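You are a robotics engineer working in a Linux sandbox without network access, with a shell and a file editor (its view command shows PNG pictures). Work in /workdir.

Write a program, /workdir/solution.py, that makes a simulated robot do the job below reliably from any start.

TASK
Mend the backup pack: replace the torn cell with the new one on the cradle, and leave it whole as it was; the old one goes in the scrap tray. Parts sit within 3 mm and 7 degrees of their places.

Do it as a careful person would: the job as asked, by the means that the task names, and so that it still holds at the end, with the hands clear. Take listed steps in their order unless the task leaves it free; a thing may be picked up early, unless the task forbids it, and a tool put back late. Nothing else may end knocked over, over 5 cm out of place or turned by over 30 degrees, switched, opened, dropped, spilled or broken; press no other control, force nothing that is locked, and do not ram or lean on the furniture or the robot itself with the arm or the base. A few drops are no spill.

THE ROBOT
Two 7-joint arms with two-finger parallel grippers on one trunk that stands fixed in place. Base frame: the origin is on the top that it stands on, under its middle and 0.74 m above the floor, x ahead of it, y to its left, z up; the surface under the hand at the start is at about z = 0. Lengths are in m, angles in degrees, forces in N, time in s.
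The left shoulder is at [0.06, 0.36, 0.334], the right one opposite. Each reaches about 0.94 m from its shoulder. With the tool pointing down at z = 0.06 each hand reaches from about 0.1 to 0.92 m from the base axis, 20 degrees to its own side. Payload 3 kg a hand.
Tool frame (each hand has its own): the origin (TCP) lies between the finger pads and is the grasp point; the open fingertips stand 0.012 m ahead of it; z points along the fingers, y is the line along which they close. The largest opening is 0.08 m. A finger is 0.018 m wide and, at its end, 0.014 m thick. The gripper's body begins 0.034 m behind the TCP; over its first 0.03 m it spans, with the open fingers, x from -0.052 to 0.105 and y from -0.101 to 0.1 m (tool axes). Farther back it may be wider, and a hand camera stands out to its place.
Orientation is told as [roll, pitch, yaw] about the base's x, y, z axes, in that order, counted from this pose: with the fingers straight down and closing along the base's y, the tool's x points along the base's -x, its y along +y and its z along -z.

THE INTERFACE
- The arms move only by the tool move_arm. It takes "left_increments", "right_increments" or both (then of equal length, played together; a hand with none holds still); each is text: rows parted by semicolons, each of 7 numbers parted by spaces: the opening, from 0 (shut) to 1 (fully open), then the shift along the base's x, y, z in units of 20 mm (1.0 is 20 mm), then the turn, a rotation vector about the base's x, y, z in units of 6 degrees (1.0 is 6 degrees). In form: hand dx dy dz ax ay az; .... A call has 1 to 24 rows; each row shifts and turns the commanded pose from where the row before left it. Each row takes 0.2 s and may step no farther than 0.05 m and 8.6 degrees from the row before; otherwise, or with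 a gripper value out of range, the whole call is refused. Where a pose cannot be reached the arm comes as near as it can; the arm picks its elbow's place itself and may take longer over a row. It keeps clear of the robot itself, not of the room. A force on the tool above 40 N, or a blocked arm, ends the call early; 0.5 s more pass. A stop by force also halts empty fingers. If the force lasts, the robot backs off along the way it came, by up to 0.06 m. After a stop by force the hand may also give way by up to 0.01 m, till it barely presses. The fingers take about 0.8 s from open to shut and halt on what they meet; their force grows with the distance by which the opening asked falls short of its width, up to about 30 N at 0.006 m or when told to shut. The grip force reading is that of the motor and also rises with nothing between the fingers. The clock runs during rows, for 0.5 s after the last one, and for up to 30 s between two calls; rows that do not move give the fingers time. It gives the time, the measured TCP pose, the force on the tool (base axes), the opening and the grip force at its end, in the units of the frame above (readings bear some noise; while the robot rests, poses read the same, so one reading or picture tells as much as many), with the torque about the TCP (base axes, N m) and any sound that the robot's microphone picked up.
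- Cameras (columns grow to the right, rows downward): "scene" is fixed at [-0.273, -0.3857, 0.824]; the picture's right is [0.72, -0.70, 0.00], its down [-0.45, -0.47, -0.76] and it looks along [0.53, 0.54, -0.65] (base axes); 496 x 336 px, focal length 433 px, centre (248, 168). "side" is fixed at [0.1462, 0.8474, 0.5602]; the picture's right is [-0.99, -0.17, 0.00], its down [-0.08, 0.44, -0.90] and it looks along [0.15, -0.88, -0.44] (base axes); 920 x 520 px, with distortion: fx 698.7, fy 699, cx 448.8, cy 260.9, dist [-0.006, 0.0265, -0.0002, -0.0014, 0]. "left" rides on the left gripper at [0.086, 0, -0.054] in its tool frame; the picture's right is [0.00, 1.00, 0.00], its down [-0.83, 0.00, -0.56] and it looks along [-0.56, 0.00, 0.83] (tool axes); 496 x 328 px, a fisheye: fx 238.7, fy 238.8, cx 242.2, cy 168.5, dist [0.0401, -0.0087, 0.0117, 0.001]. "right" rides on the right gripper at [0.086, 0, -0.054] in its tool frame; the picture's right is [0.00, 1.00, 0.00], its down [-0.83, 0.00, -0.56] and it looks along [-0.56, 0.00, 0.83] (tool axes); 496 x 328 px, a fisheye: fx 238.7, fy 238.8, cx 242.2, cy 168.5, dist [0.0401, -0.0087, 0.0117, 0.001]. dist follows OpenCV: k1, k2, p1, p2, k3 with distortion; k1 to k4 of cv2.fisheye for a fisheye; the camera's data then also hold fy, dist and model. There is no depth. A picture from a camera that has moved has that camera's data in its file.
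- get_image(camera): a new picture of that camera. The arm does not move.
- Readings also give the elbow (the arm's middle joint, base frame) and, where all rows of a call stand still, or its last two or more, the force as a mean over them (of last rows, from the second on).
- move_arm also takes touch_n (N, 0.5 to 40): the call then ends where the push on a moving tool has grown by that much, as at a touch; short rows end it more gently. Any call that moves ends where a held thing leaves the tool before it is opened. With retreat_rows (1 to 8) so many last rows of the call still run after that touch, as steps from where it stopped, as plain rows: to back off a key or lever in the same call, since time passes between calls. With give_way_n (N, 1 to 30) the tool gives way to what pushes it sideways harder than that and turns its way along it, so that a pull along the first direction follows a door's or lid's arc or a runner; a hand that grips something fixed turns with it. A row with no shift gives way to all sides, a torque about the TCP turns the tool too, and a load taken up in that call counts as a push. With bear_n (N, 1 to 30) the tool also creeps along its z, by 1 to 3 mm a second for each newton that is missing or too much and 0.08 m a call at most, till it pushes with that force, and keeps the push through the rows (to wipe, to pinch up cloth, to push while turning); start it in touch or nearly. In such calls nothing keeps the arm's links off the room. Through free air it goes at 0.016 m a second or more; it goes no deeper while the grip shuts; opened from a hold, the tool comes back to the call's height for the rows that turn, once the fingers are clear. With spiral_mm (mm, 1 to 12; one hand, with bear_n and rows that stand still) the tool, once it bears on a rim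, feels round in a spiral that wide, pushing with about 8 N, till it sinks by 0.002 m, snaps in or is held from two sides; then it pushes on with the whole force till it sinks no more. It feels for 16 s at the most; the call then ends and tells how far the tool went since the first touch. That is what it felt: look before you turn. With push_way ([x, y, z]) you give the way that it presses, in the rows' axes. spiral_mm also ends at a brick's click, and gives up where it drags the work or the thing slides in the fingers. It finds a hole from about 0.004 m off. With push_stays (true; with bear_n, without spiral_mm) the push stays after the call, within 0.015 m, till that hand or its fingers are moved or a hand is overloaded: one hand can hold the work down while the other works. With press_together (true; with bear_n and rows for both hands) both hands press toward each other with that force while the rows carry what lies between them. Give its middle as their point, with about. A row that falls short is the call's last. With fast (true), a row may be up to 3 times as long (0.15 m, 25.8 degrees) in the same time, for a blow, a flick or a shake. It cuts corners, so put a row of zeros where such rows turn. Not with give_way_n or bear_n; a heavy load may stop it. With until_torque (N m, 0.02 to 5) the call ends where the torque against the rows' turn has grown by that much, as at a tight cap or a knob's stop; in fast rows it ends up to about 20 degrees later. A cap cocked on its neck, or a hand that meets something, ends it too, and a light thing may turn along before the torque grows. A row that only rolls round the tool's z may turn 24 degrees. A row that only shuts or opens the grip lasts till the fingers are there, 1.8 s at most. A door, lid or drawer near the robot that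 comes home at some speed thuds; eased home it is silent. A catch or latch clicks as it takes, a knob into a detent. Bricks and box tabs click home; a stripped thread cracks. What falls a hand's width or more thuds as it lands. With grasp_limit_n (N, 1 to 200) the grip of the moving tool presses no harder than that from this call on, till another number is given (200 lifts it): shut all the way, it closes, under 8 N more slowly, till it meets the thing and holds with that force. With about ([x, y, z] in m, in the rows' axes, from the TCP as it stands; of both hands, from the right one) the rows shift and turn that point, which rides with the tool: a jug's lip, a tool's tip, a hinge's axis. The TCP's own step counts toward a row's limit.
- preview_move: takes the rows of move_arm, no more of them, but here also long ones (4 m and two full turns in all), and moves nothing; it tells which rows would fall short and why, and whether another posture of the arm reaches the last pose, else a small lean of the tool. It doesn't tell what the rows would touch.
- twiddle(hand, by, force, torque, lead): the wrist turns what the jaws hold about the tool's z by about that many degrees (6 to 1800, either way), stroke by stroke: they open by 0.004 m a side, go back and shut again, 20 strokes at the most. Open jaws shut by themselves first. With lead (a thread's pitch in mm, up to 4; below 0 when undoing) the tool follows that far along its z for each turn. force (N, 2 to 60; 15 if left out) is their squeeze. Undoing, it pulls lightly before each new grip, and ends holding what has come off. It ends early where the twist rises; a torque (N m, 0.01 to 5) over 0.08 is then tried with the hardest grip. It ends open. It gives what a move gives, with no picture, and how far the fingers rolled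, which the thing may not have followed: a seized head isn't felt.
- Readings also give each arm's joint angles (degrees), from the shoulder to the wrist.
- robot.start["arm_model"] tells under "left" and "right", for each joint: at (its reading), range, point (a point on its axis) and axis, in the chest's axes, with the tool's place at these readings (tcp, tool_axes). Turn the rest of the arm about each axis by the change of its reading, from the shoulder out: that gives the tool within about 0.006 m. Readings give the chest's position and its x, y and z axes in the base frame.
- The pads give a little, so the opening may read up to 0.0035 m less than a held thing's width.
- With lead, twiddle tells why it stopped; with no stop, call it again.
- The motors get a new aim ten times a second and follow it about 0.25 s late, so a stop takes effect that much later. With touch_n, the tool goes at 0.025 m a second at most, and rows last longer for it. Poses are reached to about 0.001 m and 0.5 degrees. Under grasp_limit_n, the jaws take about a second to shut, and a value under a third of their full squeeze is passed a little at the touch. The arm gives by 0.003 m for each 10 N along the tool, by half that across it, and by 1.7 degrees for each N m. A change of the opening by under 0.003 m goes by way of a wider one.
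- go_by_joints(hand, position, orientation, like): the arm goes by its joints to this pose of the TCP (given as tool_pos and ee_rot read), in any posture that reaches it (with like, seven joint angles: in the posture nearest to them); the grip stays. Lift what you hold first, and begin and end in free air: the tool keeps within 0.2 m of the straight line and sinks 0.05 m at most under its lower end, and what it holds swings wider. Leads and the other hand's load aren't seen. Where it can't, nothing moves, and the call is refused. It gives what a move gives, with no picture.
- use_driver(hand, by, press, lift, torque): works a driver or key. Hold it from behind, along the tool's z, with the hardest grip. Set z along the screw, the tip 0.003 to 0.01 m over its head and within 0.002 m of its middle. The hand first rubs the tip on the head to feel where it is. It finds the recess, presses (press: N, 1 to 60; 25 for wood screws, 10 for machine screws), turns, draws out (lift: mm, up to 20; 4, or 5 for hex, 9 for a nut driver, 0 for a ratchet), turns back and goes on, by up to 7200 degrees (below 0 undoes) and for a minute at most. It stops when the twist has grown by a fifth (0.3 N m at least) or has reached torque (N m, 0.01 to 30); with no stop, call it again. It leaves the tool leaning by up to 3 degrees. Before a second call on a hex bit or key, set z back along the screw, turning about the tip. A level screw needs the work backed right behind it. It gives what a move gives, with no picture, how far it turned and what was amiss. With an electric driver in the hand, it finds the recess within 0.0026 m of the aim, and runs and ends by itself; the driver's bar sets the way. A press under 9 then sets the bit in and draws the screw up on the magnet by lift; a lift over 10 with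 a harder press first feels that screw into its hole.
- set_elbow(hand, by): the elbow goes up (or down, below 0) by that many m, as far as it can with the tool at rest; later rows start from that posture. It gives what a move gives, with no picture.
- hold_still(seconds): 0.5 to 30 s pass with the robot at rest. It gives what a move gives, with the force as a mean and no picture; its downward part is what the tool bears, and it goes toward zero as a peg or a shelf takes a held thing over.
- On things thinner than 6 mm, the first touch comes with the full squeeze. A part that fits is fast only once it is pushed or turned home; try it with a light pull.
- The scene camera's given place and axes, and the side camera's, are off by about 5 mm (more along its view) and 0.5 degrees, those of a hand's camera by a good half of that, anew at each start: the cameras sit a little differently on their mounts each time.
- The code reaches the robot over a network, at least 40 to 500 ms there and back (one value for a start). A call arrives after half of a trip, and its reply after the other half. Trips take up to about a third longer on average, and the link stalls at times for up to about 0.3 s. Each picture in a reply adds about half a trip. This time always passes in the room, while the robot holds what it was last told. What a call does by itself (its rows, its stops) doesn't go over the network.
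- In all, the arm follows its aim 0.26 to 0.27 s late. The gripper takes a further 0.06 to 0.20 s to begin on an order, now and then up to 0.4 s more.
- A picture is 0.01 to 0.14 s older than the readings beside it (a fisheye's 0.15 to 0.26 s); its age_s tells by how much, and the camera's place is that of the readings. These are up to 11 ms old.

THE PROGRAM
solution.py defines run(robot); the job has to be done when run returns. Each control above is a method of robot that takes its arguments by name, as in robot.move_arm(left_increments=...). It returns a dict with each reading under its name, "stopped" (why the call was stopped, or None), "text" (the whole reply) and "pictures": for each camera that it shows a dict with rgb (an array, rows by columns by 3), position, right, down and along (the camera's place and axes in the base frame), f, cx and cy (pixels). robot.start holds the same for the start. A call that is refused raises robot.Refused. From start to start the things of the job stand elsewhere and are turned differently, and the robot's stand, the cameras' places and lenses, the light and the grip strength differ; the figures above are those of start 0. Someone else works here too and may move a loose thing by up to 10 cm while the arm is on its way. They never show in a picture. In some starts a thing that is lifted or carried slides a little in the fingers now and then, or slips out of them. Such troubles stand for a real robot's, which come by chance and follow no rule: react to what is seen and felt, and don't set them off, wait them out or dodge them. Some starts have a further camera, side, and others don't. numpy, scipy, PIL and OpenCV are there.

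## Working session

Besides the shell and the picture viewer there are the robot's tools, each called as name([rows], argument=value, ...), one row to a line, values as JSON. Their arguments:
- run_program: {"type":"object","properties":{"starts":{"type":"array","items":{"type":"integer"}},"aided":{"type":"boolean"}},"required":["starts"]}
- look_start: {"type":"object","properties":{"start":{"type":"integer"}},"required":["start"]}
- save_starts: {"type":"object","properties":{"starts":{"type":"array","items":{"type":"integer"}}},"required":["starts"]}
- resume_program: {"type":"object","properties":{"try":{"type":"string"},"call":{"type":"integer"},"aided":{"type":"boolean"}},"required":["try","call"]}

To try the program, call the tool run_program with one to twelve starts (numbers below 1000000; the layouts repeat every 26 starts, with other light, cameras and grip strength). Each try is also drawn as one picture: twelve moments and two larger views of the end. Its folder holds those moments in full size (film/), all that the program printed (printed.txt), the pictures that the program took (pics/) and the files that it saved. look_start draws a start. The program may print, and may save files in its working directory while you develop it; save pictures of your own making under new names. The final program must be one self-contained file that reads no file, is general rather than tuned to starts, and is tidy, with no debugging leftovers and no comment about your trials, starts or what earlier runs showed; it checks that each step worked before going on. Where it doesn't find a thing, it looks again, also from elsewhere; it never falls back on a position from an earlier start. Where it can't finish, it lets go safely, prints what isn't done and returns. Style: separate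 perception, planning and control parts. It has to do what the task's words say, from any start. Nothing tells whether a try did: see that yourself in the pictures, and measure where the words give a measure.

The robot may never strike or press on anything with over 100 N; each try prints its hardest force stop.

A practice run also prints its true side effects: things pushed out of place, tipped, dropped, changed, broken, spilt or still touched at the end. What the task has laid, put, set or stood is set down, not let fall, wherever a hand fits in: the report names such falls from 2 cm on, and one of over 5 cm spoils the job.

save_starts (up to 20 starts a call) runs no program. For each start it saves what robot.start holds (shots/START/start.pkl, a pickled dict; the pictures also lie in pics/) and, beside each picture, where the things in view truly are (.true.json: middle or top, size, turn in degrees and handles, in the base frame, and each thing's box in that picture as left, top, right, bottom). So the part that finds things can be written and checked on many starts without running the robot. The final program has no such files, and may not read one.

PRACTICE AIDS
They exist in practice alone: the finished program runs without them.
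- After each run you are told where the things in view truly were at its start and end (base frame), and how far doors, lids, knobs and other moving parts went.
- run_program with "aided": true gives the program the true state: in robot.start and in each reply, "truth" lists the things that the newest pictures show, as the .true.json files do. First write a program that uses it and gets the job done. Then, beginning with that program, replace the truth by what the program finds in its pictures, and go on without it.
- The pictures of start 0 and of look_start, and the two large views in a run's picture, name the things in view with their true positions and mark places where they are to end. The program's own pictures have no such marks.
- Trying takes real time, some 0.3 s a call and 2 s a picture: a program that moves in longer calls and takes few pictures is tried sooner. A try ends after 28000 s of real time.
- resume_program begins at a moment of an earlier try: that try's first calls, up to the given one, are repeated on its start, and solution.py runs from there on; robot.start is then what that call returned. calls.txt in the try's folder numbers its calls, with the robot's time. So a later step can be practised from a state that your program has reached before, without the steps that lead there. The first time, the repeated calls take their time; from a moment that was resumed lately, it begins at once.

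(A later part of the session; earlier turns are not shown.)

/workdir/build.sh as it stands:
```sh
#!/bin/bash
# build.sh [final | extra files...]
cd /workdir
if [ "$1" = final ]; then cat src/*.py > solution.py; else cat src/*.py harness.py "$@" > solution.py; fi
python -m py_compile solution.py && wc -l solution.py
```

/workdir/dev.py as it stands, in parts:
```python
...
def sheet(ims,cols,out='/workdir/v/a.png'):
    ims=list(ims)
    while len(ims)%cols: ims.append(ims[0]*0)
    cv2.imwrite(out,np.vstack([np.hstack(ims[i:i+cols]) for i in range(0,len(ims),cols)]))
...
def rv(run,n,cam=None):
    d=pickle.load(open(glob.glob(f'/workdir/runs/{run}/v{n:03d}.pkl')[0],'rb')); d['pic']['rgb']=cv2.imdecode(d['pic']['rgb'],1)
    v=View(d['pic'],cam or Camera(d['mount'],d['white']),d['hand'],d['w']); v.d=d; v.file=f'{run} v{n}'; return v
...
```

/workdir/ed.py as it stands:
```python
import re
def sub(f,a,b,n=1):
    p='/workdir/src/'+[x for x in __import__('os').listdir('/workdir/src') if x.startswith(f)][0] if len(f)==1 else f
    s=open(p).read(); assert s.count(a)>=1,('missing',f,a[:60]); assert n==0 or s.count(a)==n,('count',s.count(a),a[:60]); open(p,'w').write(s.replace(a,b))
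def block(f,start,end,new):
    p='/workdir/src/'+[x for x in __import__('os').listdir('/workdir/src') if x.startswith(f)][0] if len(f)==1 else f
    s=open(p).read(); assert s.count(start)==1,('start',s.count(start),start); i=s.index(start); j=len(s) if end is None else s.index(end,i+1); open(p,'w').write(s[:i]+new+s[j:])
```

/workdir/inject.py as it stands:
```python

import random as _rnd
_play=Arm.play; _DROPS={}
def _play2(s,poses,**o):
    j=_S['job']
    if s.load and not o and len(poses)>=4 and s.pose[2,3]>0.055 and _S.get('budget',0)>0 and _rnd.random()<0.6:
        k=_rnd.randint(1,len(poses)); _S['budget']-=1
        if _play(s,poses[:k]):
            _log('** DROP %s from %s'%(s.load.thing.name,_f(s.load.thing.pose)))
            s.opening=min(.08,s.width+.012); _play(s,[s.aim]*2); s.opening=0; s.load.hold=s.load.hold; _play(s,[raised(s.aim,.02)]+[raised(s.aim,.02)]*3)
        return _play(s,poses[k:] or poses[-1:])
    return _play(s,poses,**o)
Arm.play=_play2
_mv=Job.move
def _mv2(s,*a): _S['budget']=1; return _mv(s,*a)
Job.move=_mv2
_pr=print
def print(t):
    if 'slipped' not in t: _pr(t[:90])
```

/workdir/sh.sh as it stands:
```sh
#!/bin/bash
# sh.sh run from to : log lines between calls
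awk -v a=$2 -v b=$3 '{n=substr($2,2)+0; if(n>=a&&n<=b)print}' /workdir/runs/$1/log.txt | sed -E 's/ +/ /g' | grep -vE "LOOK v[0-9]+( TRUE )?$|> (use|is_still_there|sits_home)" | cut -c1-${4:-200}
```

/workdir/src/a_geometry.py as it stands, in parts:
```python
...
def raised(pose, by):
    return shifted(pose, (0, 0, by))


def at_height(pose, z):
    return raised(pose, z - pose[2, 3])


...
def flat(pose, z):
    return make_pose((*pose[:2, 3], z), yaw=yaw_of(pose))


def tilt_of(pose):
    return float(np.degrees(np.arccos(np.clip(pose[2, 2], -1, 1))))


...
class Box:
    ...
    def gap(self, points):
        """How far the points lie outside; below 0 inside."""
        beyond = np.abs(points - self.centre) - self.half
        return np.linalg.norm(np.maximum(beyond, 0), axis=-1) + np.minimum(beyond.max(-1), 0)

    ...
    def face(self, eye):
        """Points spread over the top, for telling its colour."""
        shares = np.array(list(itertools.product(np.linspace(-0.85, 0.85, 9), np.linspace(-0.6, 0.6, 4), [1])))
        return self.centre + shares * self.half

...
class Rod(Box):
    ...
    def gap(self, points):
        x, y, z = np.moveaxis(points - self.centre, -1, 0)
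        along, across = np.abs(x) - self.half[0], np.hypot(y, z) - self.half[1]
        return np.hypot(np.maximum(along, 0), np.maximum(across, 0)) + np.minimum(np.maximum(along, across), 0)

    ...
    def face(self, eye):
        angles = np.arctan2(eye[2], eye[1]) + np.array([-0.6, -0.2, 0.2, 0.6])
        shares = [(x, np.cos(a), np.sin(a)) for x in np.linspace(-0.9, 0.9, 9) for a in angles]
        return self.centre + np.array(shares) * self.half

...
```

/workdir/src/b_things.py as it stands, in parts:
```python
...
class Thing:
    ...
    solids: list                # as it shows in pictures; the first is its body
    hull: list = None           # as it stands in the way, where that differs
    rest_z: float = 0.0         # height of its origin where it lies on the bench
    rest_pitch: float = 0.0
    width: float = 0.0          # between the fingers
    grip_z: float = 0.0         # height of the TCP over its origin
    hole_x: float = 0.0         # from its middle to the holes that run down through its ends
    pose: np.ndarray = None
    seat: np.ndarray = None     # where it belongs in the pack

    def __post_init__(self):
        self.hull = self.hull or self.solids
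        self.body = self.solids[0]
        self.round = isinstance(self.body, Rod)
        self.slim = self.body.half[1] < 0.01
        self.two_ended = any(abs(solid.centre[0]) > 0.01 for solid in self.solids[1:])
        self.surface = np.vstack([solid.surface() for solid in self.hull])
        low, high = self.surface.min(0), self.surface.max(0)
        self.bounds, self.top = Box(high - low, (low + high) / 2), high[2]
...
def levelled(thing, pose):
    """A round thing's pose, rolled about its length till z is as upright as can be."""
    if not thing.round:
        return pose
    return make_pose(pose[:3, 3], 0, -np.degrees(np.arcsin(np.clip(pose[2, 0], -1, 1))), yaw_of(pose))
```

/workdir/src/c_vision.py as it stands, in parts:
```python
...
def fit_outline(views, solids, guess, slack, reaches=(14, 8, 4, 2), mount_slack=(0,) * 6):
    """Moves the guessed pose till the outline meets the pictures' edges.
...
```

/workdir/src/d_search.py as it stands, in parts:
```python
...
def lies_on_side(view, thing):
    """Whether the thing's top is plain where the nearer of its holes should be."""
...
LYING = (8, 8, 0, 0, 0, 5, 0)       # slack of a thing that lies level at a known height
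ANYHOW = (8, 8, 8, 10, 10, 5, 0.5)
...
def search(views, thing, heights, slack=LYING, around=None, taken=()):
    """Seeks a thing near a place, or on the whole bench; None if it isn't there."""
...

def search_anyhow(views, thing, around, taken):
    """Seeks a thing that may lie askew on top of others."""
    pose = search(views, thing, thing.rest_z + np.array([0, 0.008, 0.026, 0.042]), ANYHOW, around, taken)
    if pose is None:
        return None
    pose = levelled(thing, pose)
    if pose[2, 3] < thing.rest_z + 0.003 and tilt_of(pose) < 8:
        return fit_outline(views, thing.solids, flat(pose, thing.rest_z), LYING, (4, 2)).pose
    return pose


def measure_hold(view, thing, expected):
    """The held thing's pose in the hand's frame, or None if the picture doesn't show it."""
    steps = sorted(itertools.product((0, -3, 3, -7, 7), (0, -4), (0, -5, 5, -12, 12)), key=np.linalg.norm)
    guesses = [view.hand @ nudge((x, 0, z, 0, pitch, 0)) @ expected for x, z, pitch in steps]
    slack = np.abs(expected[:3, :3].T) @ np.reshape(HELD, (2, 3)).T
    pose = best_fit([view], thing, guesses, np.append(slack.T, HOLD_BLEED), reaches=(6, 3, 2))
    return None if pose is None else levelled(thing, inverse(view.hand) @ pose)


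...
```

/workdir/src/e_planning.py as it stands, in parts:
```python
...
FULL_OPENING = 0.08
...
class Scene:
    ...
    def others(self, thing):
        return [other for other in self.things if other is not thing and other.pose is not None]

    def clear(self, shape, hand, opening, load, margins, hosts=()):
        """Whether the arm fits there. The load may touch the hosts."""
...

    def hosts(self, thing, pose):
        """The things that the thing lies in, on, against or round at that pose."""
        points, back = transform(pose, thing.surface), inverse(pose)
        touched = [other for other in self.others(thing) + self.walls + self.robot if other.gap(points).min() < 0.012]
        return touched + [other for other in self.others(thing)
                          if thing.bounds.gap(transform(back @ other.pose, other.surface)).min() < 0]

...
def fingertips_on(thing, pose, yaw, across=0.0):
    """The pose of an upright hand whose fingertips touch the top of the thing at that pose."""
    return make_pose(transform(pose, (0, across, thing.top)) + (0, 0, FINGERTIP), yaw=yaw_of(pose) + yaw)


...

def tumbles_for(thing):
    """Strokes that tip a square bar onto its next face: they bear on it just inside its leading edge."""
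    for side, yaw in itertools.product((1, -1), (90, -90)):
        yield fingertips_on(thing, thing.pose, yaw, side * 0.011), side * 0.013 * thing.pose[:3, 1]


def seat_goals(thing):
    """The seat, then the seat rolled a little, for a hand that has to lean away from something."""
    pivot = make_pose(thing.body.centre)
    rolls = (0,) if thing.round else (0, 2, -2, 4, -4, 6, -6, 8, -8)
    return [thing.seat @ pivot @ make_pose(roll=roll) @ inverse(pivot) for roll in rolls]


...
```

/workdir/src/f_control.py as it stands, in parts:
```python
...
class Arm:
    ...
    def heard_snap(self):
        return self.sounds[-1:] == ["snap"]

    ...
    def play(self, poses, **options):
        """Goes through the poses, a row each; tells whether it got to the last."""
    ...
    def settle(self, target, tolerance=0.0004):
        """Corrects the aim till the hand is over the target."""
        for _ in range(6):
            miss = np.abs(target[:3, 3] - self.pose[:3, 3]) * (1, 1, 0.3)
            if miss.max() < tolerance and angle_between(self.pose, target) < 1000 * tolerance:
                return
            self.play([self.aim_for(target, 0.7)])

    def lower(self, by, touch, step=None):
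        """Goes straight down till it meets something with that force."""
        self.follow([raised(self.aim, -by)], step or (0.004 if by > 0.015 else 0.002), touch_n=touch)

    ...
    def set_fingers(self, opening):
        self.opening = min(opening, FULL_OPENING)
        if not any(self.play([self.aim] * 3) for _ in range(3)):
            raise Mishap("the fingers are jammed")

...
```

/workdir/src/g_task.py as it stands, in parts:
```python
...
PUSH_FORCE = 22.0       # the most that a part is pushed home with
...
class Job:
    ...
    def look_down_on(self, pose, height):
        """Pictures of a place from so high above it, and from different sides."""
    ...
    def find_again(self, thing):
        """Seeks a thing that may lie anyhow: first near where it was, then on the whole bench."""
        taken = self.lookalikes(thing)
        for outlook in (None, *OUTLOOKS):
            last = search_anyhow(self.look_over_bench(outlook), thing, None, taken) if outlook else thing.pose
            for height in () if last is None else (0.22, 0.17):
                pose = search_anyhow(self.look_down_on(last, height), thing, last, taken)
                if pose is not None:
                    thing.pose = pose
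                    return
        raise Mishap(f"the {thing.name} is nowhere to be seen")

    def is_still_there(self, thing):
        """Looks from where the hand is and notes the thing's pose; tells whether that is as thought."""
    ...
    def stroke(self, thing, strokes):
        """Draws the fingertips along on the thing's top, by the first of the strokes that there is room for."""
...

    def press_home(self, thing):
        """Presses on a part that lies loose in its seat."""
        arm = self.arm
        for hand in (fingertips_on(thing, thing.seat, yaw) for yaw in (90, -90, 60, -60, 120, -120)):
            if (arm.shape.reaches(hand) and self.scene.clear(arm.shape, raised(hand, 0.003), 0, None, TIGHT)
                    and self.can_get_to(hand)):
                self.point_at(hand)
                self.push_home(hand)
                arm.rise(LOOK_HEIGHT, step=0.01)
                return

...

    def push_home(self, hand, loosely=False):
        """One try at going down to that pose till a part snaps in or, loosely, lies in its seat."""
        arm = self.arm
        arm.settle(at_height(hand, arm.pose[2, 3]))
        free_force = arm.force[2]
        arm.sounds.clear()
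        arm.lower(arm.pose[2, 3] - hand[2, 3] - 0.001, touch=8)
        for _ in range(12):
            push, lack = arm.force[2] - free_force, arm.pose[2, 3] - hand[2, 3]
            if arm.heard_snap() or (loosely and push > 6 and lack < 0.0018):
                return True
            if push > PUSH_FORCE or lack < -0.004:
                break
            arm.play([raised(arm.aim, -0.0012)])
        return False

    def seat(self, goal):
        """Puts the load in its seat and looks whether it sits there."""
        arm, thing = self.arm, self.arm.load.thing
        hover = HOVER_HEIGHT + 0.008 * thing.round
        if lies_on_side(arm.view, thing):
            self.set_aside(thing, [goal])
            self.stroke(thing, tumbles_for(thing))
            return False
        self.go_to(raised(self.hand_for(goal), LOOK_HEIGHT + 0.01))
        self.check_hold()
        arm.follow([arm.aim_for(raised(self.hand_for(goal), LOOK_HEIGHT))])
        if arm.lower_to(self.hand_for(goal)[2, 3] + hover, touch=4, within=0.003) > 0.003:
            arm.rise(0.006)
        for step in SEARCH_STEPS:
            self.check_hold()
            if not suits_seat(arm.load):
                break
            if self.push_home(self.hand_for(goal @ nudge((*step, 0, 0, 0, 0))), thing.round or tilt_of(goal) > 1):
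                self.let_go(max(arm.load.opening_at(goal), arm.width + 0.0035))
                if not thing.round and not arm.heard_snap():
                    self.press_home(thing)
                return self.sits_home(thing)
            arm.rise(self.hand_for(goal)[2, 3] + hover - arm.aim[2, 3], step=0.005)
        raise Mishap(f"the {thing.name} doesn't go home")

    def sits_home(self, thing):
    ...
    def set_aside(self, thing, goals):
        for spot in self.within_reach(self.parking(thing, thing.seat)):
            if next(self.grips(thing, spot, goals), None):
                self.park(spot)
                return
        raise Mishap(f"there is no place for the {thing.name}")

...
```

```bash
cd /workdir && python - <<'EOF'
from dev import *
ims=[]
for run,n in (('021_start127',9),('019_start127',28),('021_start127',10),('019_start127',29)):
    v=rv(run,n); ims.append(cv2.resize(v.raw[40:260,195:295,::-1].astype(np.uint8),None,fx=3,fy=3,interpolation=cv2.INTER_CUBIC))
sheet(ims,4)
EOF
```

```text
(no output)
```

View /workdir/v/a.png

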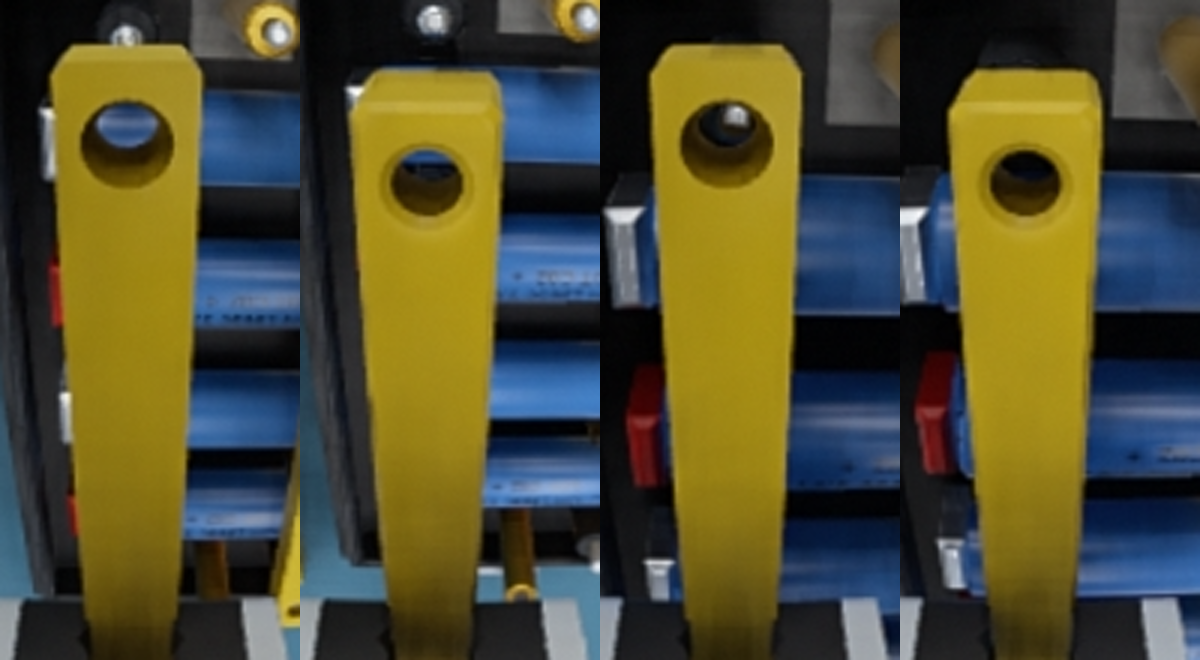

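```bash
cd /workdir && python - <<'EOF'
from ed import *
block('d','def search_anyhow','def measure_hold','''def search_anyhow(views, thing, around, taken):
    """Seeks a thing that may lie askew on top of others."""
    pose = search(views, thing, thing.rest_z + np.array([0, 0.008, 0.026, 0.042]), ANYHOW, around, taken)
    return None if pose is None else levelled(thing, pose)


def laid_flat(views, thing, pose, within):
    """The pose fitted anew flat on the bench, if it is within so much of that."""
    if pose[2, 3] > thing.rest_z + within or tilt_of(pose) > 10:
        return pose
    return fit_outline(views, thing.solids, flat(pose, thing.rest_z), LYING, (6, 4, 2)).pose


''')
sub('g','''                pose = search_anyhow(self.look_down_on(last, height), thing, last, taken)
                if pose is not None:
                    thing.pose = pose
                    return
''','''                views = self.look_down_on(last, height)
                pose = search_anyhow(views, thing, last, taken)
                if pose is not None:
                    props = self.scene.hosts(thing, flat(pose, thing.rest_z), within=0.003)
                    thing.pose = laid_flat(views, thing, pose, within=0.003 if props else 0.012)
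                    return
''')
sub('e','def hosts(self, thing, pose):','def hosts(self, thing, pose, within=0.012):')
sub('e','other.gap(points).min() < 0.012]','other.gap(points).min() < within]')
block('e','def tumbles_for','def seat_goals','''def tumbles_for(thing):
    """Strokes that tip a square bar over, always the same way round: they bear on it just inside its leading edge."""
    return [(fingertips_on(thing, thing.pose, yaw, 0.011), 0.013 * thing.pose[:3, 1]) for yaw in (90, -90)]


''')
sub('b','''    seat: np.ndarray = None     # where it belongs in the pack
''','''    seat: np.ndarray = None     # where it belongs in the pack
    upside_down: bool = False
''')
block('g','    def push_home','    def seat(self','''    def push_home(self, hand, loosely=False):
        """One try at going down to that pose till a part snaps in; tells whether it lies in its seat at least."""
        arm = self.arm
        arm.settle(at_height(hand, arm.pose[2, 3]))
        free_force = arm.force[2]
        arm.sounds.clear()
        arm.lower(arm.pose[2, 3] - hand[2, 3] - 0.001, touch=8)
        for _ in range(12):
            push, lack = arm.force[2] - free_force, arm.pose[2, 3] - hand[2, 3]
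            if arm.heard_snap() or (loosely and push > 6 and lack < 0.0018):
                return True
            if push > PUSH_FORCE or lack < -0.004:
                return not loosely and lack < 0.0035
            arm.play([raised(arm.aim, -0.0012)])
        return False

''')
sub('g','''        if lies_on_side(arm.view, thing):
            self.set_aside(thing, [goal])
            self.stroke(thing, tumbles_for(thing))
            return False
''','''        if thing.upside_down or lies_on_side(arm.view, thing):
            self.set_aside(thing, [goal])
            self.tip_over(thing)
            return False
''')
sub('g','''                    self.press_home(thing)
                return self.sits_home(thing)
''','''                    self.press_home(thing)
                    thing.upside_down = bool(thing.hole_x) and not arm.heard_snap()
                return self.sits_home(thing)
''')
sub('g','''    def press_home(self''','''    def tip_over(self, thing):
        """Rolls a bar that has fallen wrong side up onto its next face."""
        self.arm.set_fingers(FULL_OPENING)
        self.is_still_there(thing)
        if self.stroke(thing, tumbles_for(thing)):
            thing.upside_down = False
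        else:
            self.blocked.append((thing.pose, 0.02))

    def press_home(self''')
EOF
grep -E "#32[3-9] " runs/016_start127/log.txt | sed -E 's/ +/ /g' | cut -c1-100 | head -3; python mkresume.py 016_start127 51 9 9 && ./build.sh resume.py
```

```text
 453.6 #323 LOOK v51 TRUE cell clip [0.266, -0.064, 0.006] y-90.0 t90
 453.6 #323 fit (v51) near clip n=1 [265.5 -64.0 13.3|0.0 0.0 90.6] share 0.94 like 1.00
 453.6 #323 = is_still_there -> True
call 323 left ['fit the near clip']
1802 solution.py
```

resume_program(try="016_start127", call=323, aided=true)

```text
start 127: the program ran to its end; ended at 560 s after 81 calls; force stops 0; side effects: none; picture: runs/022_start127/film.png
truly, at the start (base frame, m): cell middle [0.211, 0.077, 0.017], turned -104.0 degrees; pack lid middle [0.348, -0.03, 0.049], turned -90.0 degrees; scrap top [0.303, -0.25, 0.004], turned -90.0 degrees; pack leaflet middle [0.552, -0.127, 0.133], turned -89.0 degrees; scrap tray middle [0.303, -0.25, 0.013], turned -90.0 degrees; thumb nut middle [0.483, -0.49, 0.007], turned -90.0 degrees; module cell middle [0.303, -0.488, 0.037], turned 51.0 degrees
truly, at the end (base frame, m): cell middle [0.348, 0.018, 0.017], turned -90.0 degrees; cell middle [0.349, -0.014, 0.017], turned -90.0 degrees; cell middle [0.347, -0.047, 0.017], turned -90.0 degrees; cell middle [0.347, -0.078, 0.017], turned -90.0 degrees; cell clip middle [0.326, -0.03, 0.032], turned -90.0 degrees; cell clip middle [0.37, -0.03, 0.032], turned -90.0 degrees; pack lid middle [0.432, 0.199, 0.035], turned -90.0 degrees; torn cell middle [0.305, -0.249, 0.013], turned -90.0 degrees; scrap top [0.303, -0.25, 0.004], turned -90.0 degrees; pack leaflet middle [0.552, -0.127, 0.133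], turned -89.0 degrees; cradle middle [0.21, 0.077, 0.008], turned -104.0 degrees; scrap tray middle [0.303, -0.25, 0.013], turned -90.0 degrees
done fit the near clip
```

resume_program(try="018_start127", call=385, aided=true)

```text
start 127: the program ran to its end; ended at 813 s after 211 calls; force stops 0; side effects: none; picture: runs/023_start127/film.png
truly, at the start (base frame, m): cell middle [0.211, 0.077, 0.017], turned -104.0 degrees; pack lid middle [0.348, -0.03, 0.049], turned -90.0 degrees; scrap top [0.303, -0.25, 0.004], turned -90.0 degrees; pack leaflet middle [0.552, -0.127, 0.133], turned -89.0 degrees; scrap tray middle [0.303, -0.25, 0.013], turned -90.0 degrees; thumb nut middle [0.483, -0.49, 0.007], turned -90.0 degrees; module cell middle [0.303, -0.488, 0.037], turned 51.0 degrees
truly, at the end (base frame, m): cell middle [0.348, 0.018, 0.017], turned -90.0 degrees; cell middle [0.349, -0.014, 0.017], turned -90.0 degrees; cell middle [0.347, -0.047, 0.017], turned -90.0 degrees; cell middle [0.347, -0.078, 0.017], turned -90.0 degrees; cell clip middle [0.326, -0.03, 0.032], turned -90.0 degrees; cell clip middle [0.37, -0.03, 0.032], turned -90.0 degrees; pack lid middle [0.432, 0.199, 0.035], turned -90.0 degrees; torn cell middle [0.305, -0.249, 0.013], turned -90.0 degrees; scrap top [0.303, -0.25, 0.004], turned -90.0 degrees; pack leaflet middle [0.552, -0.127, 0.133], turned -89.0 degrees; cradle middle [0.21, 0.077, 0.008], turned -104.0 degrees; scrap tray middle [0.303, -0.25, 0.013], turned -90.0 degrees
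done fit the near clip
```

```bash
cd /workdir && ./build.sh inject.py
```

```text
1807 solution.py
```

run_program(starts=[130,138,147,133,141,150,154,135], aided=true)

```text
start 130: the program ran to its end; ended at 716 s after 519 calls; force stops 0; side effects: none; picture: runs/024_start130/film.png
truly, at the start (base frame, m): cell middle [0.157, 0.165, 0.017], turned -99.0 degrees; pack lid middle [0.298, 0.02, 0.049], turned -90.0 degrees; scrap top [0.253, -0.2, 0.004], turned -90.0 degrees; pack leaflet middle [0.537, 0.116, 0.133], turned -97.0 degrees; scrap tray middle [0.253, -0.2, 0.013], turned -90.0 degrees; thumb nut middle [0.433, -0.44, 0.007], turned -90.0 degrees; module cell middle [0.253, -0.438, 0.037], turned 51.0 degrees; lower holder middle [0.358, -0.475, 0.043], turned -90.0 degrees
truly, at the end (base frame, m): cell middle [0.297, 0.004, 0.017], turned -90.0 degrees; cell middle [0.299, -0.027, 0.017], turned -90.0 degrees; cell clip middle [0.276, 0.02, 0.032], turned -90.0 degrees; cell clip middle [0.32, 0.02, 0.032], turned -90.0 degrees; protection board middle [0.298, 0.02, 0.05], turned -90.0 degrees; pack lid middle [0.298, 0.02, 0.049], turned -90.0 degrees; torn cell middle [0.253, -0.198, 0.013], turned 46.0 degrees; scrap top [0.253, -0.2, 0.004], turned -90.0 degrees; pack leaflet middle [0.537, 0.116, 0.133], turned -97.0 degrees; cradle middle [0.158, 0.165, 0.008], turned -99.0 degrees; scrap tray middle [0.253, -0.2, 0.013], turned -90.0 degrees
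The new cell is in, the pack is closed and the torn cell lies in the scrap tray.

start 138: the program ran to its end; ended at 1560 s after 1170 calls; force stops 0; side effects: none; picture: runs/024_start138/film.png
truly, at the start (base frame, m): cell middle [0.197, 0.249, 0.017], turned -106.0 degrees; pack lid middle [0.348, 0.02, 0.049], turned -90.0 degrees; scrap top [0.303, -0.2, 0.004], turned -90.0 degrees; pack leaflet middle [0.521, -0.007, 0.133], turned -89.0 degrees; scrap tray middle [0.303, -0.2, 0.013], turned -90.0 degrees
truly, at the end (base frame, m): cell middle [0.348, 0.068, 0.017], turned -90.0 degrees; cell middle [0.347, 0.036, 0.017], turned -90.0 degrees; cell middle [0.347, 0.004, 0.017], turned -90.0 degrees; cell middle [0.349, -0.028, 0.017], turned -90.0 degrees; cell clip middle [0.37, 0.239, 0.006], turned -90.0 degrees; cell clip middle [0.37, 0.02, 0.032], turned -90.0 degrees; protection board middle [0.3, 0.257, 0.009], turned -91.0 degrees; pack lid middle [0.19, 0.041, 0.035], turned -90.0 degrees; torn cell middle [0.317, -0.199, 0.013], turned -90.0 degrees; scrap top [0.303, -0.201, 0.004], turned -90.0 degrees; pack leaflet middle [0.521, -0.007, 0.133], turned -89.0 degrees; scrap tray middle [0.303, -0.201, 0.013], turned -90.0 degrees; cradle middle [0.196, 0.25, 0.008], turned -107.0 degrees
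Trying again: the far clip doesn't go home.
Stopped: the far clip doesn't go home. Not done: fit the far clip; fit the near clip; fit

start 147: the program ran to its end; ended at 1321 s after 774 calls; force stops 0; side effects: torn cell was let fall 5 cm into its place; picture: runs/024_start147/film.png
truly, at the start (base frame, m): cell middle [0.095, 0.12, 0.017], turned -112.0 degrees; pack lid middle [0.248, -0.03, 0.049], turned -90.0 degrees; scrap top [0.203, -0.25, 0.004], turned -90.0 degrees; pack leaflet middle [0.438, 0.058, 0.133], turned -94.0 degrees; thumb nut middle [0.383, -0.49, 0.007], turned -90.0 degrees; thumb nut middle [0.383, -0.555, 0.007], turned -90.0 degrees; lower holder middle [0.308, -0.525, 0.043], turned -90.0 degrees; scrap tray middle [0.203, -0.25, 0.013], turned -90.0 degrees
truly, at the end (base frame, m): cell middle [0.248, 0.018, 0.017], turned -90.0 degrees; cell middle [0.248, -0.013, 0.017], turned -90.0 degrees; cell middle [0.095, 0.12, 0.017], turned -112.0 degrees; cell middle [0.248, -0.079, 0.017], turned -90.0 degrees; cell clip middle [0.145, 0.041, 0.006], turned -120.0 degrees; cell clip middle [0.464, -0.275, 0.006], turned -120.0 degrees; protection board middle [0.4, -0.259, 0.009], turned -120.0 degrees; pack lid middle [0.25, 0.202, 0.035], turned -90.0 degrees; torn cell middle [0.236, -0.061, 0.026], turned -87.0 degrees; scrap top [0.203, -0.25, 0.004], turned -90.0 degrees; pack leaflet middle [0.438, 0.058, 0.133], turned -94.0 degrees
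Trying again: no hand gets at the torn cell.
Trying again: the torn cell is nowhere to be seen.
Trying again: the torn cell is nowhere to be seen.
Trying again: the torn cell is nowhere to be seen.
Trying again: the torn cell is nowhere to be seen.
Trying again: the torn cell is nowhere to be seen.
Trying again: the torn cell is nowhere to be seen.
Trying again: the torn cell is nowhere to be seen.
Trying again: the torn cell is nowhere to be seen.
Trying again: the torn cell is nowhere to be seen.
Trying again: the torn cell is nowhere to be seen.
Stopped: the torn cell is nowhere to be seen. Not done: put the torn cell in the scrap tra

start 133: the program ran to its end; ended at 1918 s after 1178 calls; force stops 0; side effects: none; picture: runs/024_start133/film.png
truly, at the start (base frame, m): cell middle [0.334, 0.198, 0.017], turned -71.0 degrees; pack lid middle [0.298, -0.03, 0.049], turned -90.0 degrees; scrap top [0.253, -0.25, 0.004], turned -90.0 degrees; pack leaflet middle [0.49, -0.119, 0.133], turned -90.0 degrees; cradle middle [0.334, 0.198, 0.008], turned -71.0 degrees; thumb nut middle [0.433, -0.49, 0.007], turned -90.0 degrees; thumb nut middle [0.433, -0.555, 0.007], turned -90.0 degrees; lower holder middle [0.358, -0.525, 0.043], turned -90.0 degrees
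truly, at the end (base frame, m): cell middle [0.298, 0.018, 0.017], turned -90.0 degrees; cell middle [0.298, -0.014, 0.017], turned -90.0 degrees; cell middle [0.298, -0.046, 0.017], turned -90.0 degrees; cell middle [0.298, -0.078, 0.017], turned -89.0 degrees; cell clip middle [0.276, -0.03, 0.032], turned -90.0 degrees; cell clip middle [0.32, -0.03, 0.032], turned -90.0 degrees; protection board middle [0.298, -0.03, 0.05], turned -90.0 degrees; pack lid middle [0.298, -0.03, 0.049], turned -90.0 degrees; torn cell middle [0.252, -0.251, 0.013], turned -90.0 degrees; scrap top [0.253, -0.25, 0.004], turned -90.0 degrees; pack leaflet middle [0.49, -0.12, 0.133], turned -90.0 degrees; scrap tray middle [0.253, -0.25, 0.013], turned -90.0 degrees; cradle middle [0.334, 0.197, 0.008], turned -72.0 degrees
Trying again: the fingers met something on their way to the board.
The new cell is in, the pack is closed and the torn cell lies in the scrap tray.

start 141: the program ran to its end; ended at 728 s after 389 calls; force stops 0; side effects: none; picture: runs/024_start141/film.png
truly, at the start (base frame, m): cell middle [0.135, 0.129, 0.017], turned -88.0 degrees; pack lid middle [0.248, 0.02, 0.049], turned -90.0 degrees; pack leaflet middle [0.468, 0.106, 0.133], turned -99.0 degrees; thumb nut middle [0.383, -0.44, 0.007], turned -90.0 degrees; thumb nut middle [0.383, -0.505, 0.007], turned -90.0 degrees; lower holder middle [0.308, -0.475, 0.043], turned -90.0 degrees; scrap tray middle [0.203, -0.2, 0.013], turned -90.0 degrees; cradle middle [0.135, 0.129, 0.008], turned -88.0 degrees; module cell middle [0.203, -0.438, 0.037], turned 51.0 degrees
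truly, at the end (base frame, m): cell middle [0.248, 0.068, 0.017], turned -90.0 degrees; cell middle [0.248, 0.036, 0.017], turned -90.0 degrees; cell middle [0.135, 0.129, 0.017], turned -88.0 degrees; cell middle [0.248, -0.028, 0.017], turned -90.0 degrees; cell clip middle [0.445, -0.219, 0.006], turned -90.0 degrees; cell clip middle [0.336, 0.062, 0.006], turned -89.0 degrees; protection board middle [0.384, -0.221, 0.009], turned -90.0 degrees; pack lid middle [0.281, 0.258, 0.035], turned -90.0 degrees; torn cell middle [0.248, 0.005, 0.017], turned -90.0 degrees; scrap top [0.203, -0.2, 0.004], turned -90.0 degrees; pack leaflet middle [0.468, 0.106, 0.133], turned -99.0 degrees; cradle middle [0.135, 0.129, 0.008], turned -88.0 degrees; scrap tray middle [0.203, -0.2, 0.013], turned -90.0 degrees
Trying again: no hand gets at the far clip.
Trying again: no hand gets at the far clip.
Trying again: no hand gets at the far clip.
Trying again: no hand gets at the far clip.
Trying again: no hand gets at the far clip.
Trying again: no hand gets at the far clip.
Trying again: no hand gets at the far clip.
Trying again: no hand gets at the far clip.
Trying again: no hand gets at the far clip.
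Trying again: no hand gets at the far clip.
Trying again: no hand gets at the far clip.
Stopped: no hand gets at the far clip. Not done: take off the far clip; find the torn cell

start 150: the program ran to its end; ended at 1033 s after 683 calls; force stops 38, the hardest at 60 N; side effects: pk scrap was pushed out of place; pk torn was dropped, not set down; torn cell was let fall 10 cm into its place; picture: runs/024_start150/film.png
truly, at the start (base frame, m): cell middle [0.223, 0.236, 0.017], turned -88.0 degrees; pack lid middle [0.298, 0.07, 0.049], turned -90.0 degrees; scrap top [0.253, -0.15, 0.004], turned -90.0 degrees; pack leaflet middle [0.504, 0.166, 0.133], turned -84.0 degrees; thumb nut middle [0.433, -0.39, 0.007], turned -90.0 degrees; scrap tray middle [0.253, -0.15, 0.013], turned -90.0 degrees
truly, at the end (base frame, m): cell middle [0.298, 0.118, 0.017], turned -90.0 degrees; cell middle [0.298, 0.087, 0.017], turned -90.0 degrees; cell middle [0.223, 0.236, 0.017], turned -88.0 degrees; cell middle [0.298, 0.021, 0.017], turned -90.0 degrees; cell clip middle [0.296, 0.301, 0.006], turned -90.0 degrees; cell clip middle [0.189, -0.018, 0.006], turned -30.0 degrees; protection board middle [0.37, -0.141, 0.009], turned -90.0 degrees; pack lid middle [0.1, 0.139, 0.035], turned -60.0 degrees; torn cell middle [0.468, 0.674, 0.014], turned 57.0 degrees; scrap top [0.498, 0.706, 0.006], turned -123.0 degrees; scrap tray middle [0.498, 0.706, 0.014], turned -123.0 degrees; suction cup middle [0.238, 0.633, 0.018], turned -90.0 degrees; cup board middle [0.208, 0.705, 0.007], turned -90.0 degrees; gland nut middle [0.18, 0.633, 0.015], turned -90.0 degrees
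Trying again: the scrap tray is nowhere to be seen.
Trying again: the hand fell short of where it was sent.
Trying again: the hand fell short of where it was sent.
Trying again: the hand fell short of where it was sent.
Trying again: the hand fell short of where it was sent.
Trying again: the hand fell short of where it was sent.
Trying again: the hand fell short of where it was sent.
Trying again: the hand fell short of where it was sent.
Trying again: the hand fell short of where it was sent.
Stopped: the hand fell short of where it was sent. Not done: put the torn cell in the scra

start 154: the program ran to its end; ended at 660 s after 525 calls; force stops 0; side effects: none; picture: runs/024_start154/film.png
truly, at the start (base frame, m): cell middle [0.207, 0.173, 0.017], turned -96.0 degrees; pack lid middle [0.348, 0.07, 0.049], turned -90.0 degrees; scrap top [0.303, -0.15, 0.004], turned -90.0 degrees; pack leaflet middle [0.576, 0.049, 0.133], turned -106.0 degrees; scrap tray middle [0.303, -0.15, 0.013], turned -90.0 degrees; thumb nut middle [0.483, -0.39, 0.007], turned -90.0 degrees; cradle middle [0.207, 0.174, 0.008], turned -96.0 degrees
truly, at the end (base frame, m): cell middle [0.347, 0.054, 0.017], turned -90.0 degrees; pack lid middle [0.348, 0.07, 0.049], turned -90.0 degrees; torn cell middle [0.317, -0.149, 0.013], turned -119.0 degrees; scrap top [0.303, -0.15, 0.004], turned -90.0 degrees; pack leaflet middle [0.576, 0.049, 0.133], turned -106.0 degrees; cradle middle [0.202, 0.173, 0.008], turned -93.0 degrees; scrap tray middle [0.303, -0.15, 0.013], turned -90.0 degrees
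The new cell is in, the pack is closed and the torn cell lies in the scrap tray.

start 135: the program ran to its end; ended at 1141 s after 871 calls; force stops 1, the hardest at 41 N; side effects: none; picture: runs/024_start135/film.png
truly, at the start (base frame, m): cell middle [0.138, 0.226, 0.017], turned -58.0 degrees; pack lid middle [0.298, 0.02, 0.049], turned -90.0 degrees; scrap top [0.253, -0.2, 0.004], turned -90.0 degrees; pack leaflet middle [0.523, -0.044, 0.133], turned -106.0 degrees; thumb nut middle [0.433, -0.44, 0.007], turned -90.0 degrees
truly, at the end (base frame, m): cell middle [0.297, 0.005, 0.017], turned -90.0 degrees; cell middle [0.298, -0.028, 0.017], turned -90.0 degrees; protection board middle [0.298, 0.02, 0.05], turned -90.0 degrees; pack lid middle [0.298, 0.02, 0.049], turned -90.0 degrees; torn cell middle [0.255, -0.196, 0.013], turned -136.0 degrees; scrap top [0.253, -0.2, 0.004], turned -90.0 degrees; pack leaflet middle [0.523, -0.044, 0.133], turned -106.0 degrees; scrap tray middle [0.253, -0.2, 0.013], turned -90.0 degrees; cradle middle [0.138, 0.226, 0.008], turned -58.0 degrees
Trying again: the fingers met something on their way to the lid.
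Trying again: the fingers met something on their way to the lid.
The new cell is in, the pack is closed and the torn cell lies in the scrap tray.
```

```bash
cd /workdir && n=$(grep "> move(torn" runs/024_start150/log.txt | awk '{print substr($2,2)}'); ./sh.sh 024_start150 $n $((n+150)) 190 | grep -E "\*\*|!!|> |= search_any|stroke|choose" | cut -d' ' -f2- | sed -E 's/ r\[[^]]*\]//' | head -42
```

```text
367.3 #242 > move(torn cell, ., .)
367.3 #242 > pick_up(torn cell, .)
367.3 #243 = choose_grip() -> (hold[-0.0 0.0 -9.0|0.0 -10.0 0.0],0.0188)
373.4 #247 = is_still_there -> True
385.2 #255 = measure_hold(v41, torn cell, [0.1 0.0 -8.2|0.0 -10.2 0.0]) -> [-0.8 0.1 -8.3|-0.0 -7.6 0.1] cpu 1.0
385.2 #256 > put_in_tray([267.5 -136.5 13.1|0.0 0.0 30.0])
389.8 #258 ** DROP torn cell from [270.9 -113.1 73.4|-0.1 0.3 26.2]
391.4 #259 . r n2 p[272.6, -112.2, 81.4] F[0.6, 0.2, -0.8] w29.0 s-7 ** heard: thud
392.9 #260 !! Mishap in put_in_tray: the torn cell slipped out of the fingers
394.5 #261 > find_again(torn cell)
403.2 #271 = search((v42,v43,v44), torn cell, ., (8,8,8,10,10,5), [270.5 -112.3 9.1|0.0 0.0 26.2], (new cell,cell 1,cell 3,cell 4)) -> [263.4 -196.1 12.1|-0.0 -1.1 3.5] cpu 4.3
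403.2 #271 = search_anyhow((v42,v43,v44), torn cell, [270.5 -112.3 9.1|0.0 0.0 26.2], (new cell,cell 1,cell 3,cell 4)) -> [263.4 -196.1 12.1|0.0 -1.1 3.5] cpu 4.3
403.2 #271 > pick_up(torn cell, .)
429.6 #280 = choose_grip() -> (hold[22.0 0.0 -8.0|0.0 0.0 0.0],0.032)
437.7 #285 = is_still_there -> True
454.2 #293 = measure_hold(v46, torn cell, [22.0 0.0 -7.3|-0.0 0.1 0.0]) -> None cpu 1.0
454.2 #294 > put_in_tray([253.5 -150.5 13.1|0.0 0.0 0.0])
457.7 #297 > find_again(scrap tray)
466.0 #306 = search((v48,v49,v50), scrap tray, ., (8,8,8,10,10,5), [253.5 -150.5 0.0|0.0 0.0 90.0], ()) -> None
466.0 #306 = search_anyhow((v48,v49,v50), scrap tray, [253.5 -150.5 0.0|0.0 0.0 90.0], ()) -> None
476.4 #316 = search((v51,v52,v53), scrap tray, ., (8,8,8,10,10,5), [253.5 -150.5 0.0|0.0 0.0 90.0], ()) -> None
476.4 #316 = search_anyhow((v51,v52,v53), scrap tray, [253.5 -150.5 0.0|0.0 0.0 90.0], ()) -> None
488.6 #323 = search((v54,v55), scrap tray, ., (8,8,8,10,10,5), None, ()) -> None
488.6 #323 = search_anyhow((v54,v55), scrap tray, None, ()) -> None
493.4 #327 = search((v56), scrap tray, ., (8,8,8,10,10,5), None, ()) -> [258.0 -73.2 27.5|-9.1 -21.0 88.9]
493.4 #327 = search_anyhow((v56), scrap tray, None, ()) -> [258.0 -73.2 27.5|-9.1 -21.0 88.9]
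504.4 #337 = search((v57,v58,v59), scrap tray, ., (8,8,8,10,10,5), [258.0 -73.2 27.5|-9.1 -21.0 88.9], ()) -> None
504.4 #337 = search_anyhow((v57,v58,v59), scrap tray, [258.0 -73.2 27.5|-9.1 -21.0 88.9], ()) -> None
515.8 #348 = search((v60,v61,v62), scrap tray, ., (8,8,8,10,10,5), [258.0 -73.2 27.5|-9.1 -21.0 88.9], ()) -> None
515.8 #348 = search_anyhow((v60,v61,v62), scrap tray, [258.0 -73.2 27.5|-9.1 -21.0 88.9], ()) -> None
529.4 #355 = search((v63,v64), scrap tray, ., (8,8,8,10,10,5), None, ()) -> None
529.4 #355 = search_anyhow((v63,v64), scrap tray, None, ()) -> None
529.4 #355 !! Mishap in find_again: the scrap tray is nowhere to be seen
531.5 #357 > put_in_tray([253.5 -150.5 13.1|0.0 0.0 0.0])
541.0 #362 > find_again(scrap tray)
551.5 #373 = search((v66,v67,v68), scrap tray, ., (8,8,8,10,10,5), [253.5 -150.5 0.0|0.0 0.0 90.0], ()) -> None
551.5 #373 = search_anyhow((v66,v67,v68), scrap tray, [253.5 -150.5 0.0|0.0 0.0 90.0], ()) -> None
561.7 #383 = search((v69,v70,v71), scrap tray, ., (8,8,8,10,10,5), [253.5 -150.5 0.0|0.0 0.0 90.0], ()) -> None
561.7 #383 = search_anyhow((v69,v70,v71), scrap tray, [253.5 -150.5 0.0|0.0 0.0 90.0], ()) -> None
573.7 #390 = search((v72,v73), scrap tray, ., (8,8,8,10,10,5), None, ()) -> [452.8 547.8 48.4|-2.9 -10.0 160.6]
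573.7 #390 = search_anyhow((v72,v73), scrap tray, None, ()) -> [452.8 547.8 48.4|-2.9 -10.0 160.6]
```

View /workdir/runs/024_start150/film.png

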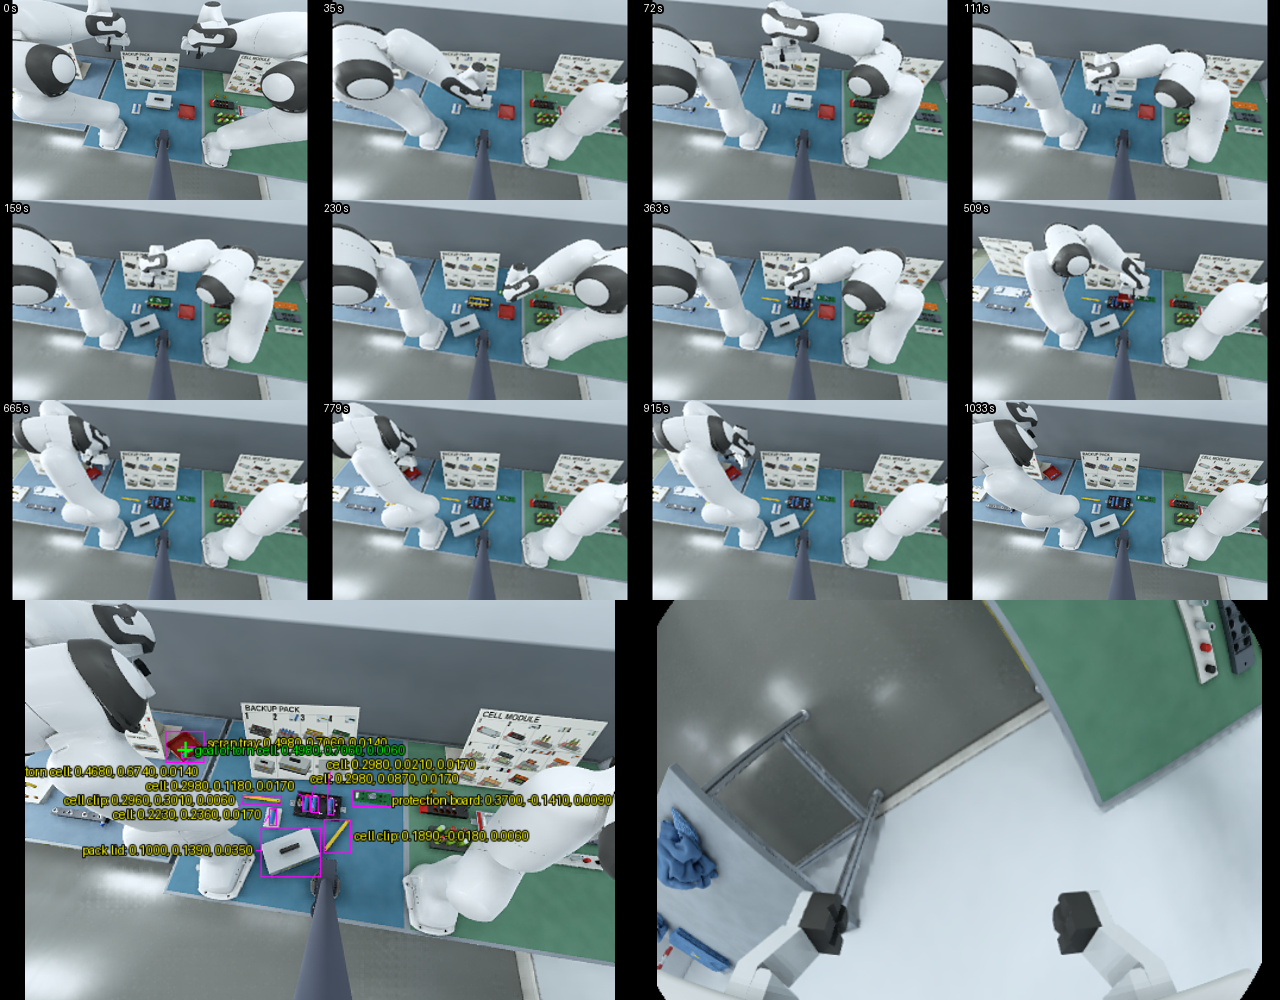

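```bash
cd /workdir && ./sh.sh 024_start150 290 292 120; echo; n=$(grep "> move(far" runs/024_start138/log.txt | tail -1 | awk '{print substr($2,2)}'); ./sh.sh 024_start138 $n $((n+260)) 150 | grep -E "heard|DROP|!!|> (seat|press|stroke|set_aside)|= (push_home|sits|stroke)|choose|TRUE cell clip" | cut -d' ' -f2- | sed -E 's/ r\[[^]]*\]//' | uniq -f1 | head -34
```

```text
 450.8 #290 . l n3 p[240.9, -197.1, 19.0] r[0.3, -1.2, 2.9] F[0.2, -0.2, 0.6] w19.8 s-9 
 452.8 #291 . l n6 p[240.8, -196.9, 34.8] r[-0.2, -1.1, 3.0] F[-0.4, 0.4, -2.4] w20.3 s-9 
 454.2 #292 . l n3 p[240.6, -196.6, 65.2] r[-0.2, -1.1, 2.9] F[0.1, -0.9, -1.1] w20.3 s-7 

589.6 #406 = sits_home -> True
589.6 #407 = choose_grip() -> (hold[0.0 0.0 0.0|0.0 0.0 0.0],0.026)
595.4 #411 LOOK v68 TRUE cell clip [0.1, 0.18, 0.006] y-90.0 t0
606.9 #419 LOOK v69 TRUE cell clip [0.102, 0.18, 0.05] y-89.0 t0
606.9 #420 > seat([368.8 20.2 39.9|-8.0 0.0 90.3])
612.3 #423 LOOK v70 TRUE cell clip [0.369, 0.019, 0.09] y-90.0 t8
617.2 #426 LOOK v71 TRUE cell clip [0.37, 0.02, 0.043] y-90.0 t8
628.3 #436 = push_home -> True
633.6 #439 > press_home(far clip)
635.6 #441 LOOK v72 TRUE cell clip [0.37, 0.02, 0.034] y-90.0 t0
635.6 #441 = sits_home -> False
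644.4 #447 LOOK v74 TRUE cell clip [0.37, 0.02, 0.034] y-90.0 t0
649.5 #452 = choose_grip() -> (hold[0.0 0.0 -2.1|6.0 0.0 0.0],0.026)
655.7 #457 LOOK v76 TRUE cell clip [0.37, 0.02, 0.034] y-90.0 t0
666.6 #465 LOOK v77 TRUE cell clip [0.37, 0.021, 0.08] y-90.0 t2
666.6 #466 > seat([369.1 20.2 40.0|-6.0 0.0 90.3])
666.6 #466 > set_aside(far clip, ([369.1 20.2 40.0|-6.0 0.0 90.3]))
670.5 #469 ** DROP far clip from [264.8 82.9 109.3|-3.7 0.5 90.5]
673.2 #471 !! Mishap in park: the far clip slipped out of the fingers
682.0 #479 LOOK v79 TRUE cell clip [0.266, 0.084, 0.006] y-92.0 t0
684.1 #482 = choose_grip() -> None
684.1 #482 > stroke(far clip, (([266.1 84.0 23.2|0.0 0.0 178.4],.),([266.1 84.0 23.2|0.0 0.0 -1.6],.),([266.1 84.0 23.2|0.0 0.0 88.4],.),([266.1 84.0
713.5 #495 = stroke -> True
725.1 #506 = choose_grip() -> (hold[-30.0 -0.0 -5.2|-15.0 0.0 0.0],0.026)
745.4 #519 > set_aside(far clip, ([369.9 20.2 40.0|0.0 0.0 90.3],[370.2 20.2 40.0|2.0 0.0 90.3],[369.6 20.2 40.0|-2.0 0.0 90.3],[370.4 20.2 40.0|4.0 
795.8 #548 = choose_grip() -> (hold[0.0 0.0 0.0|0.0 0.0 -180.0],0.026)
803.5 #553 LOOK v90 TRUE cell clip [0.43, 0.301, 0.006] y-60.0 t0
814.6 #561 LOOK v91 TRUE cell clip [0.427, 0.302, 0.051] y-59.0 t0
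814.6 #562 > seat([368.8 20.2 39.9|-8.0 0.0 90.3])
814.6 #562 > set_aside(far clip, ([368.8 20.2 39.9|-8.0 0.0 90.3]))
818.0 #566 LOOK v92 TRUE cell clip [0.43, 0.301, 0.055] y-60.0 t1
830.7 #574 LOOK v93 TRUE cell clip [0.431, 0.3, 0.006] y-60.0 t0
830.7 #574 > stroke(far clip, (([420.9 294.2 23.2|0.0 0.0 -149.7],.),([420.9 294.2 23.2|0.0 0.0 30.3],.)))
830.7 #574 = stroke -> False
```

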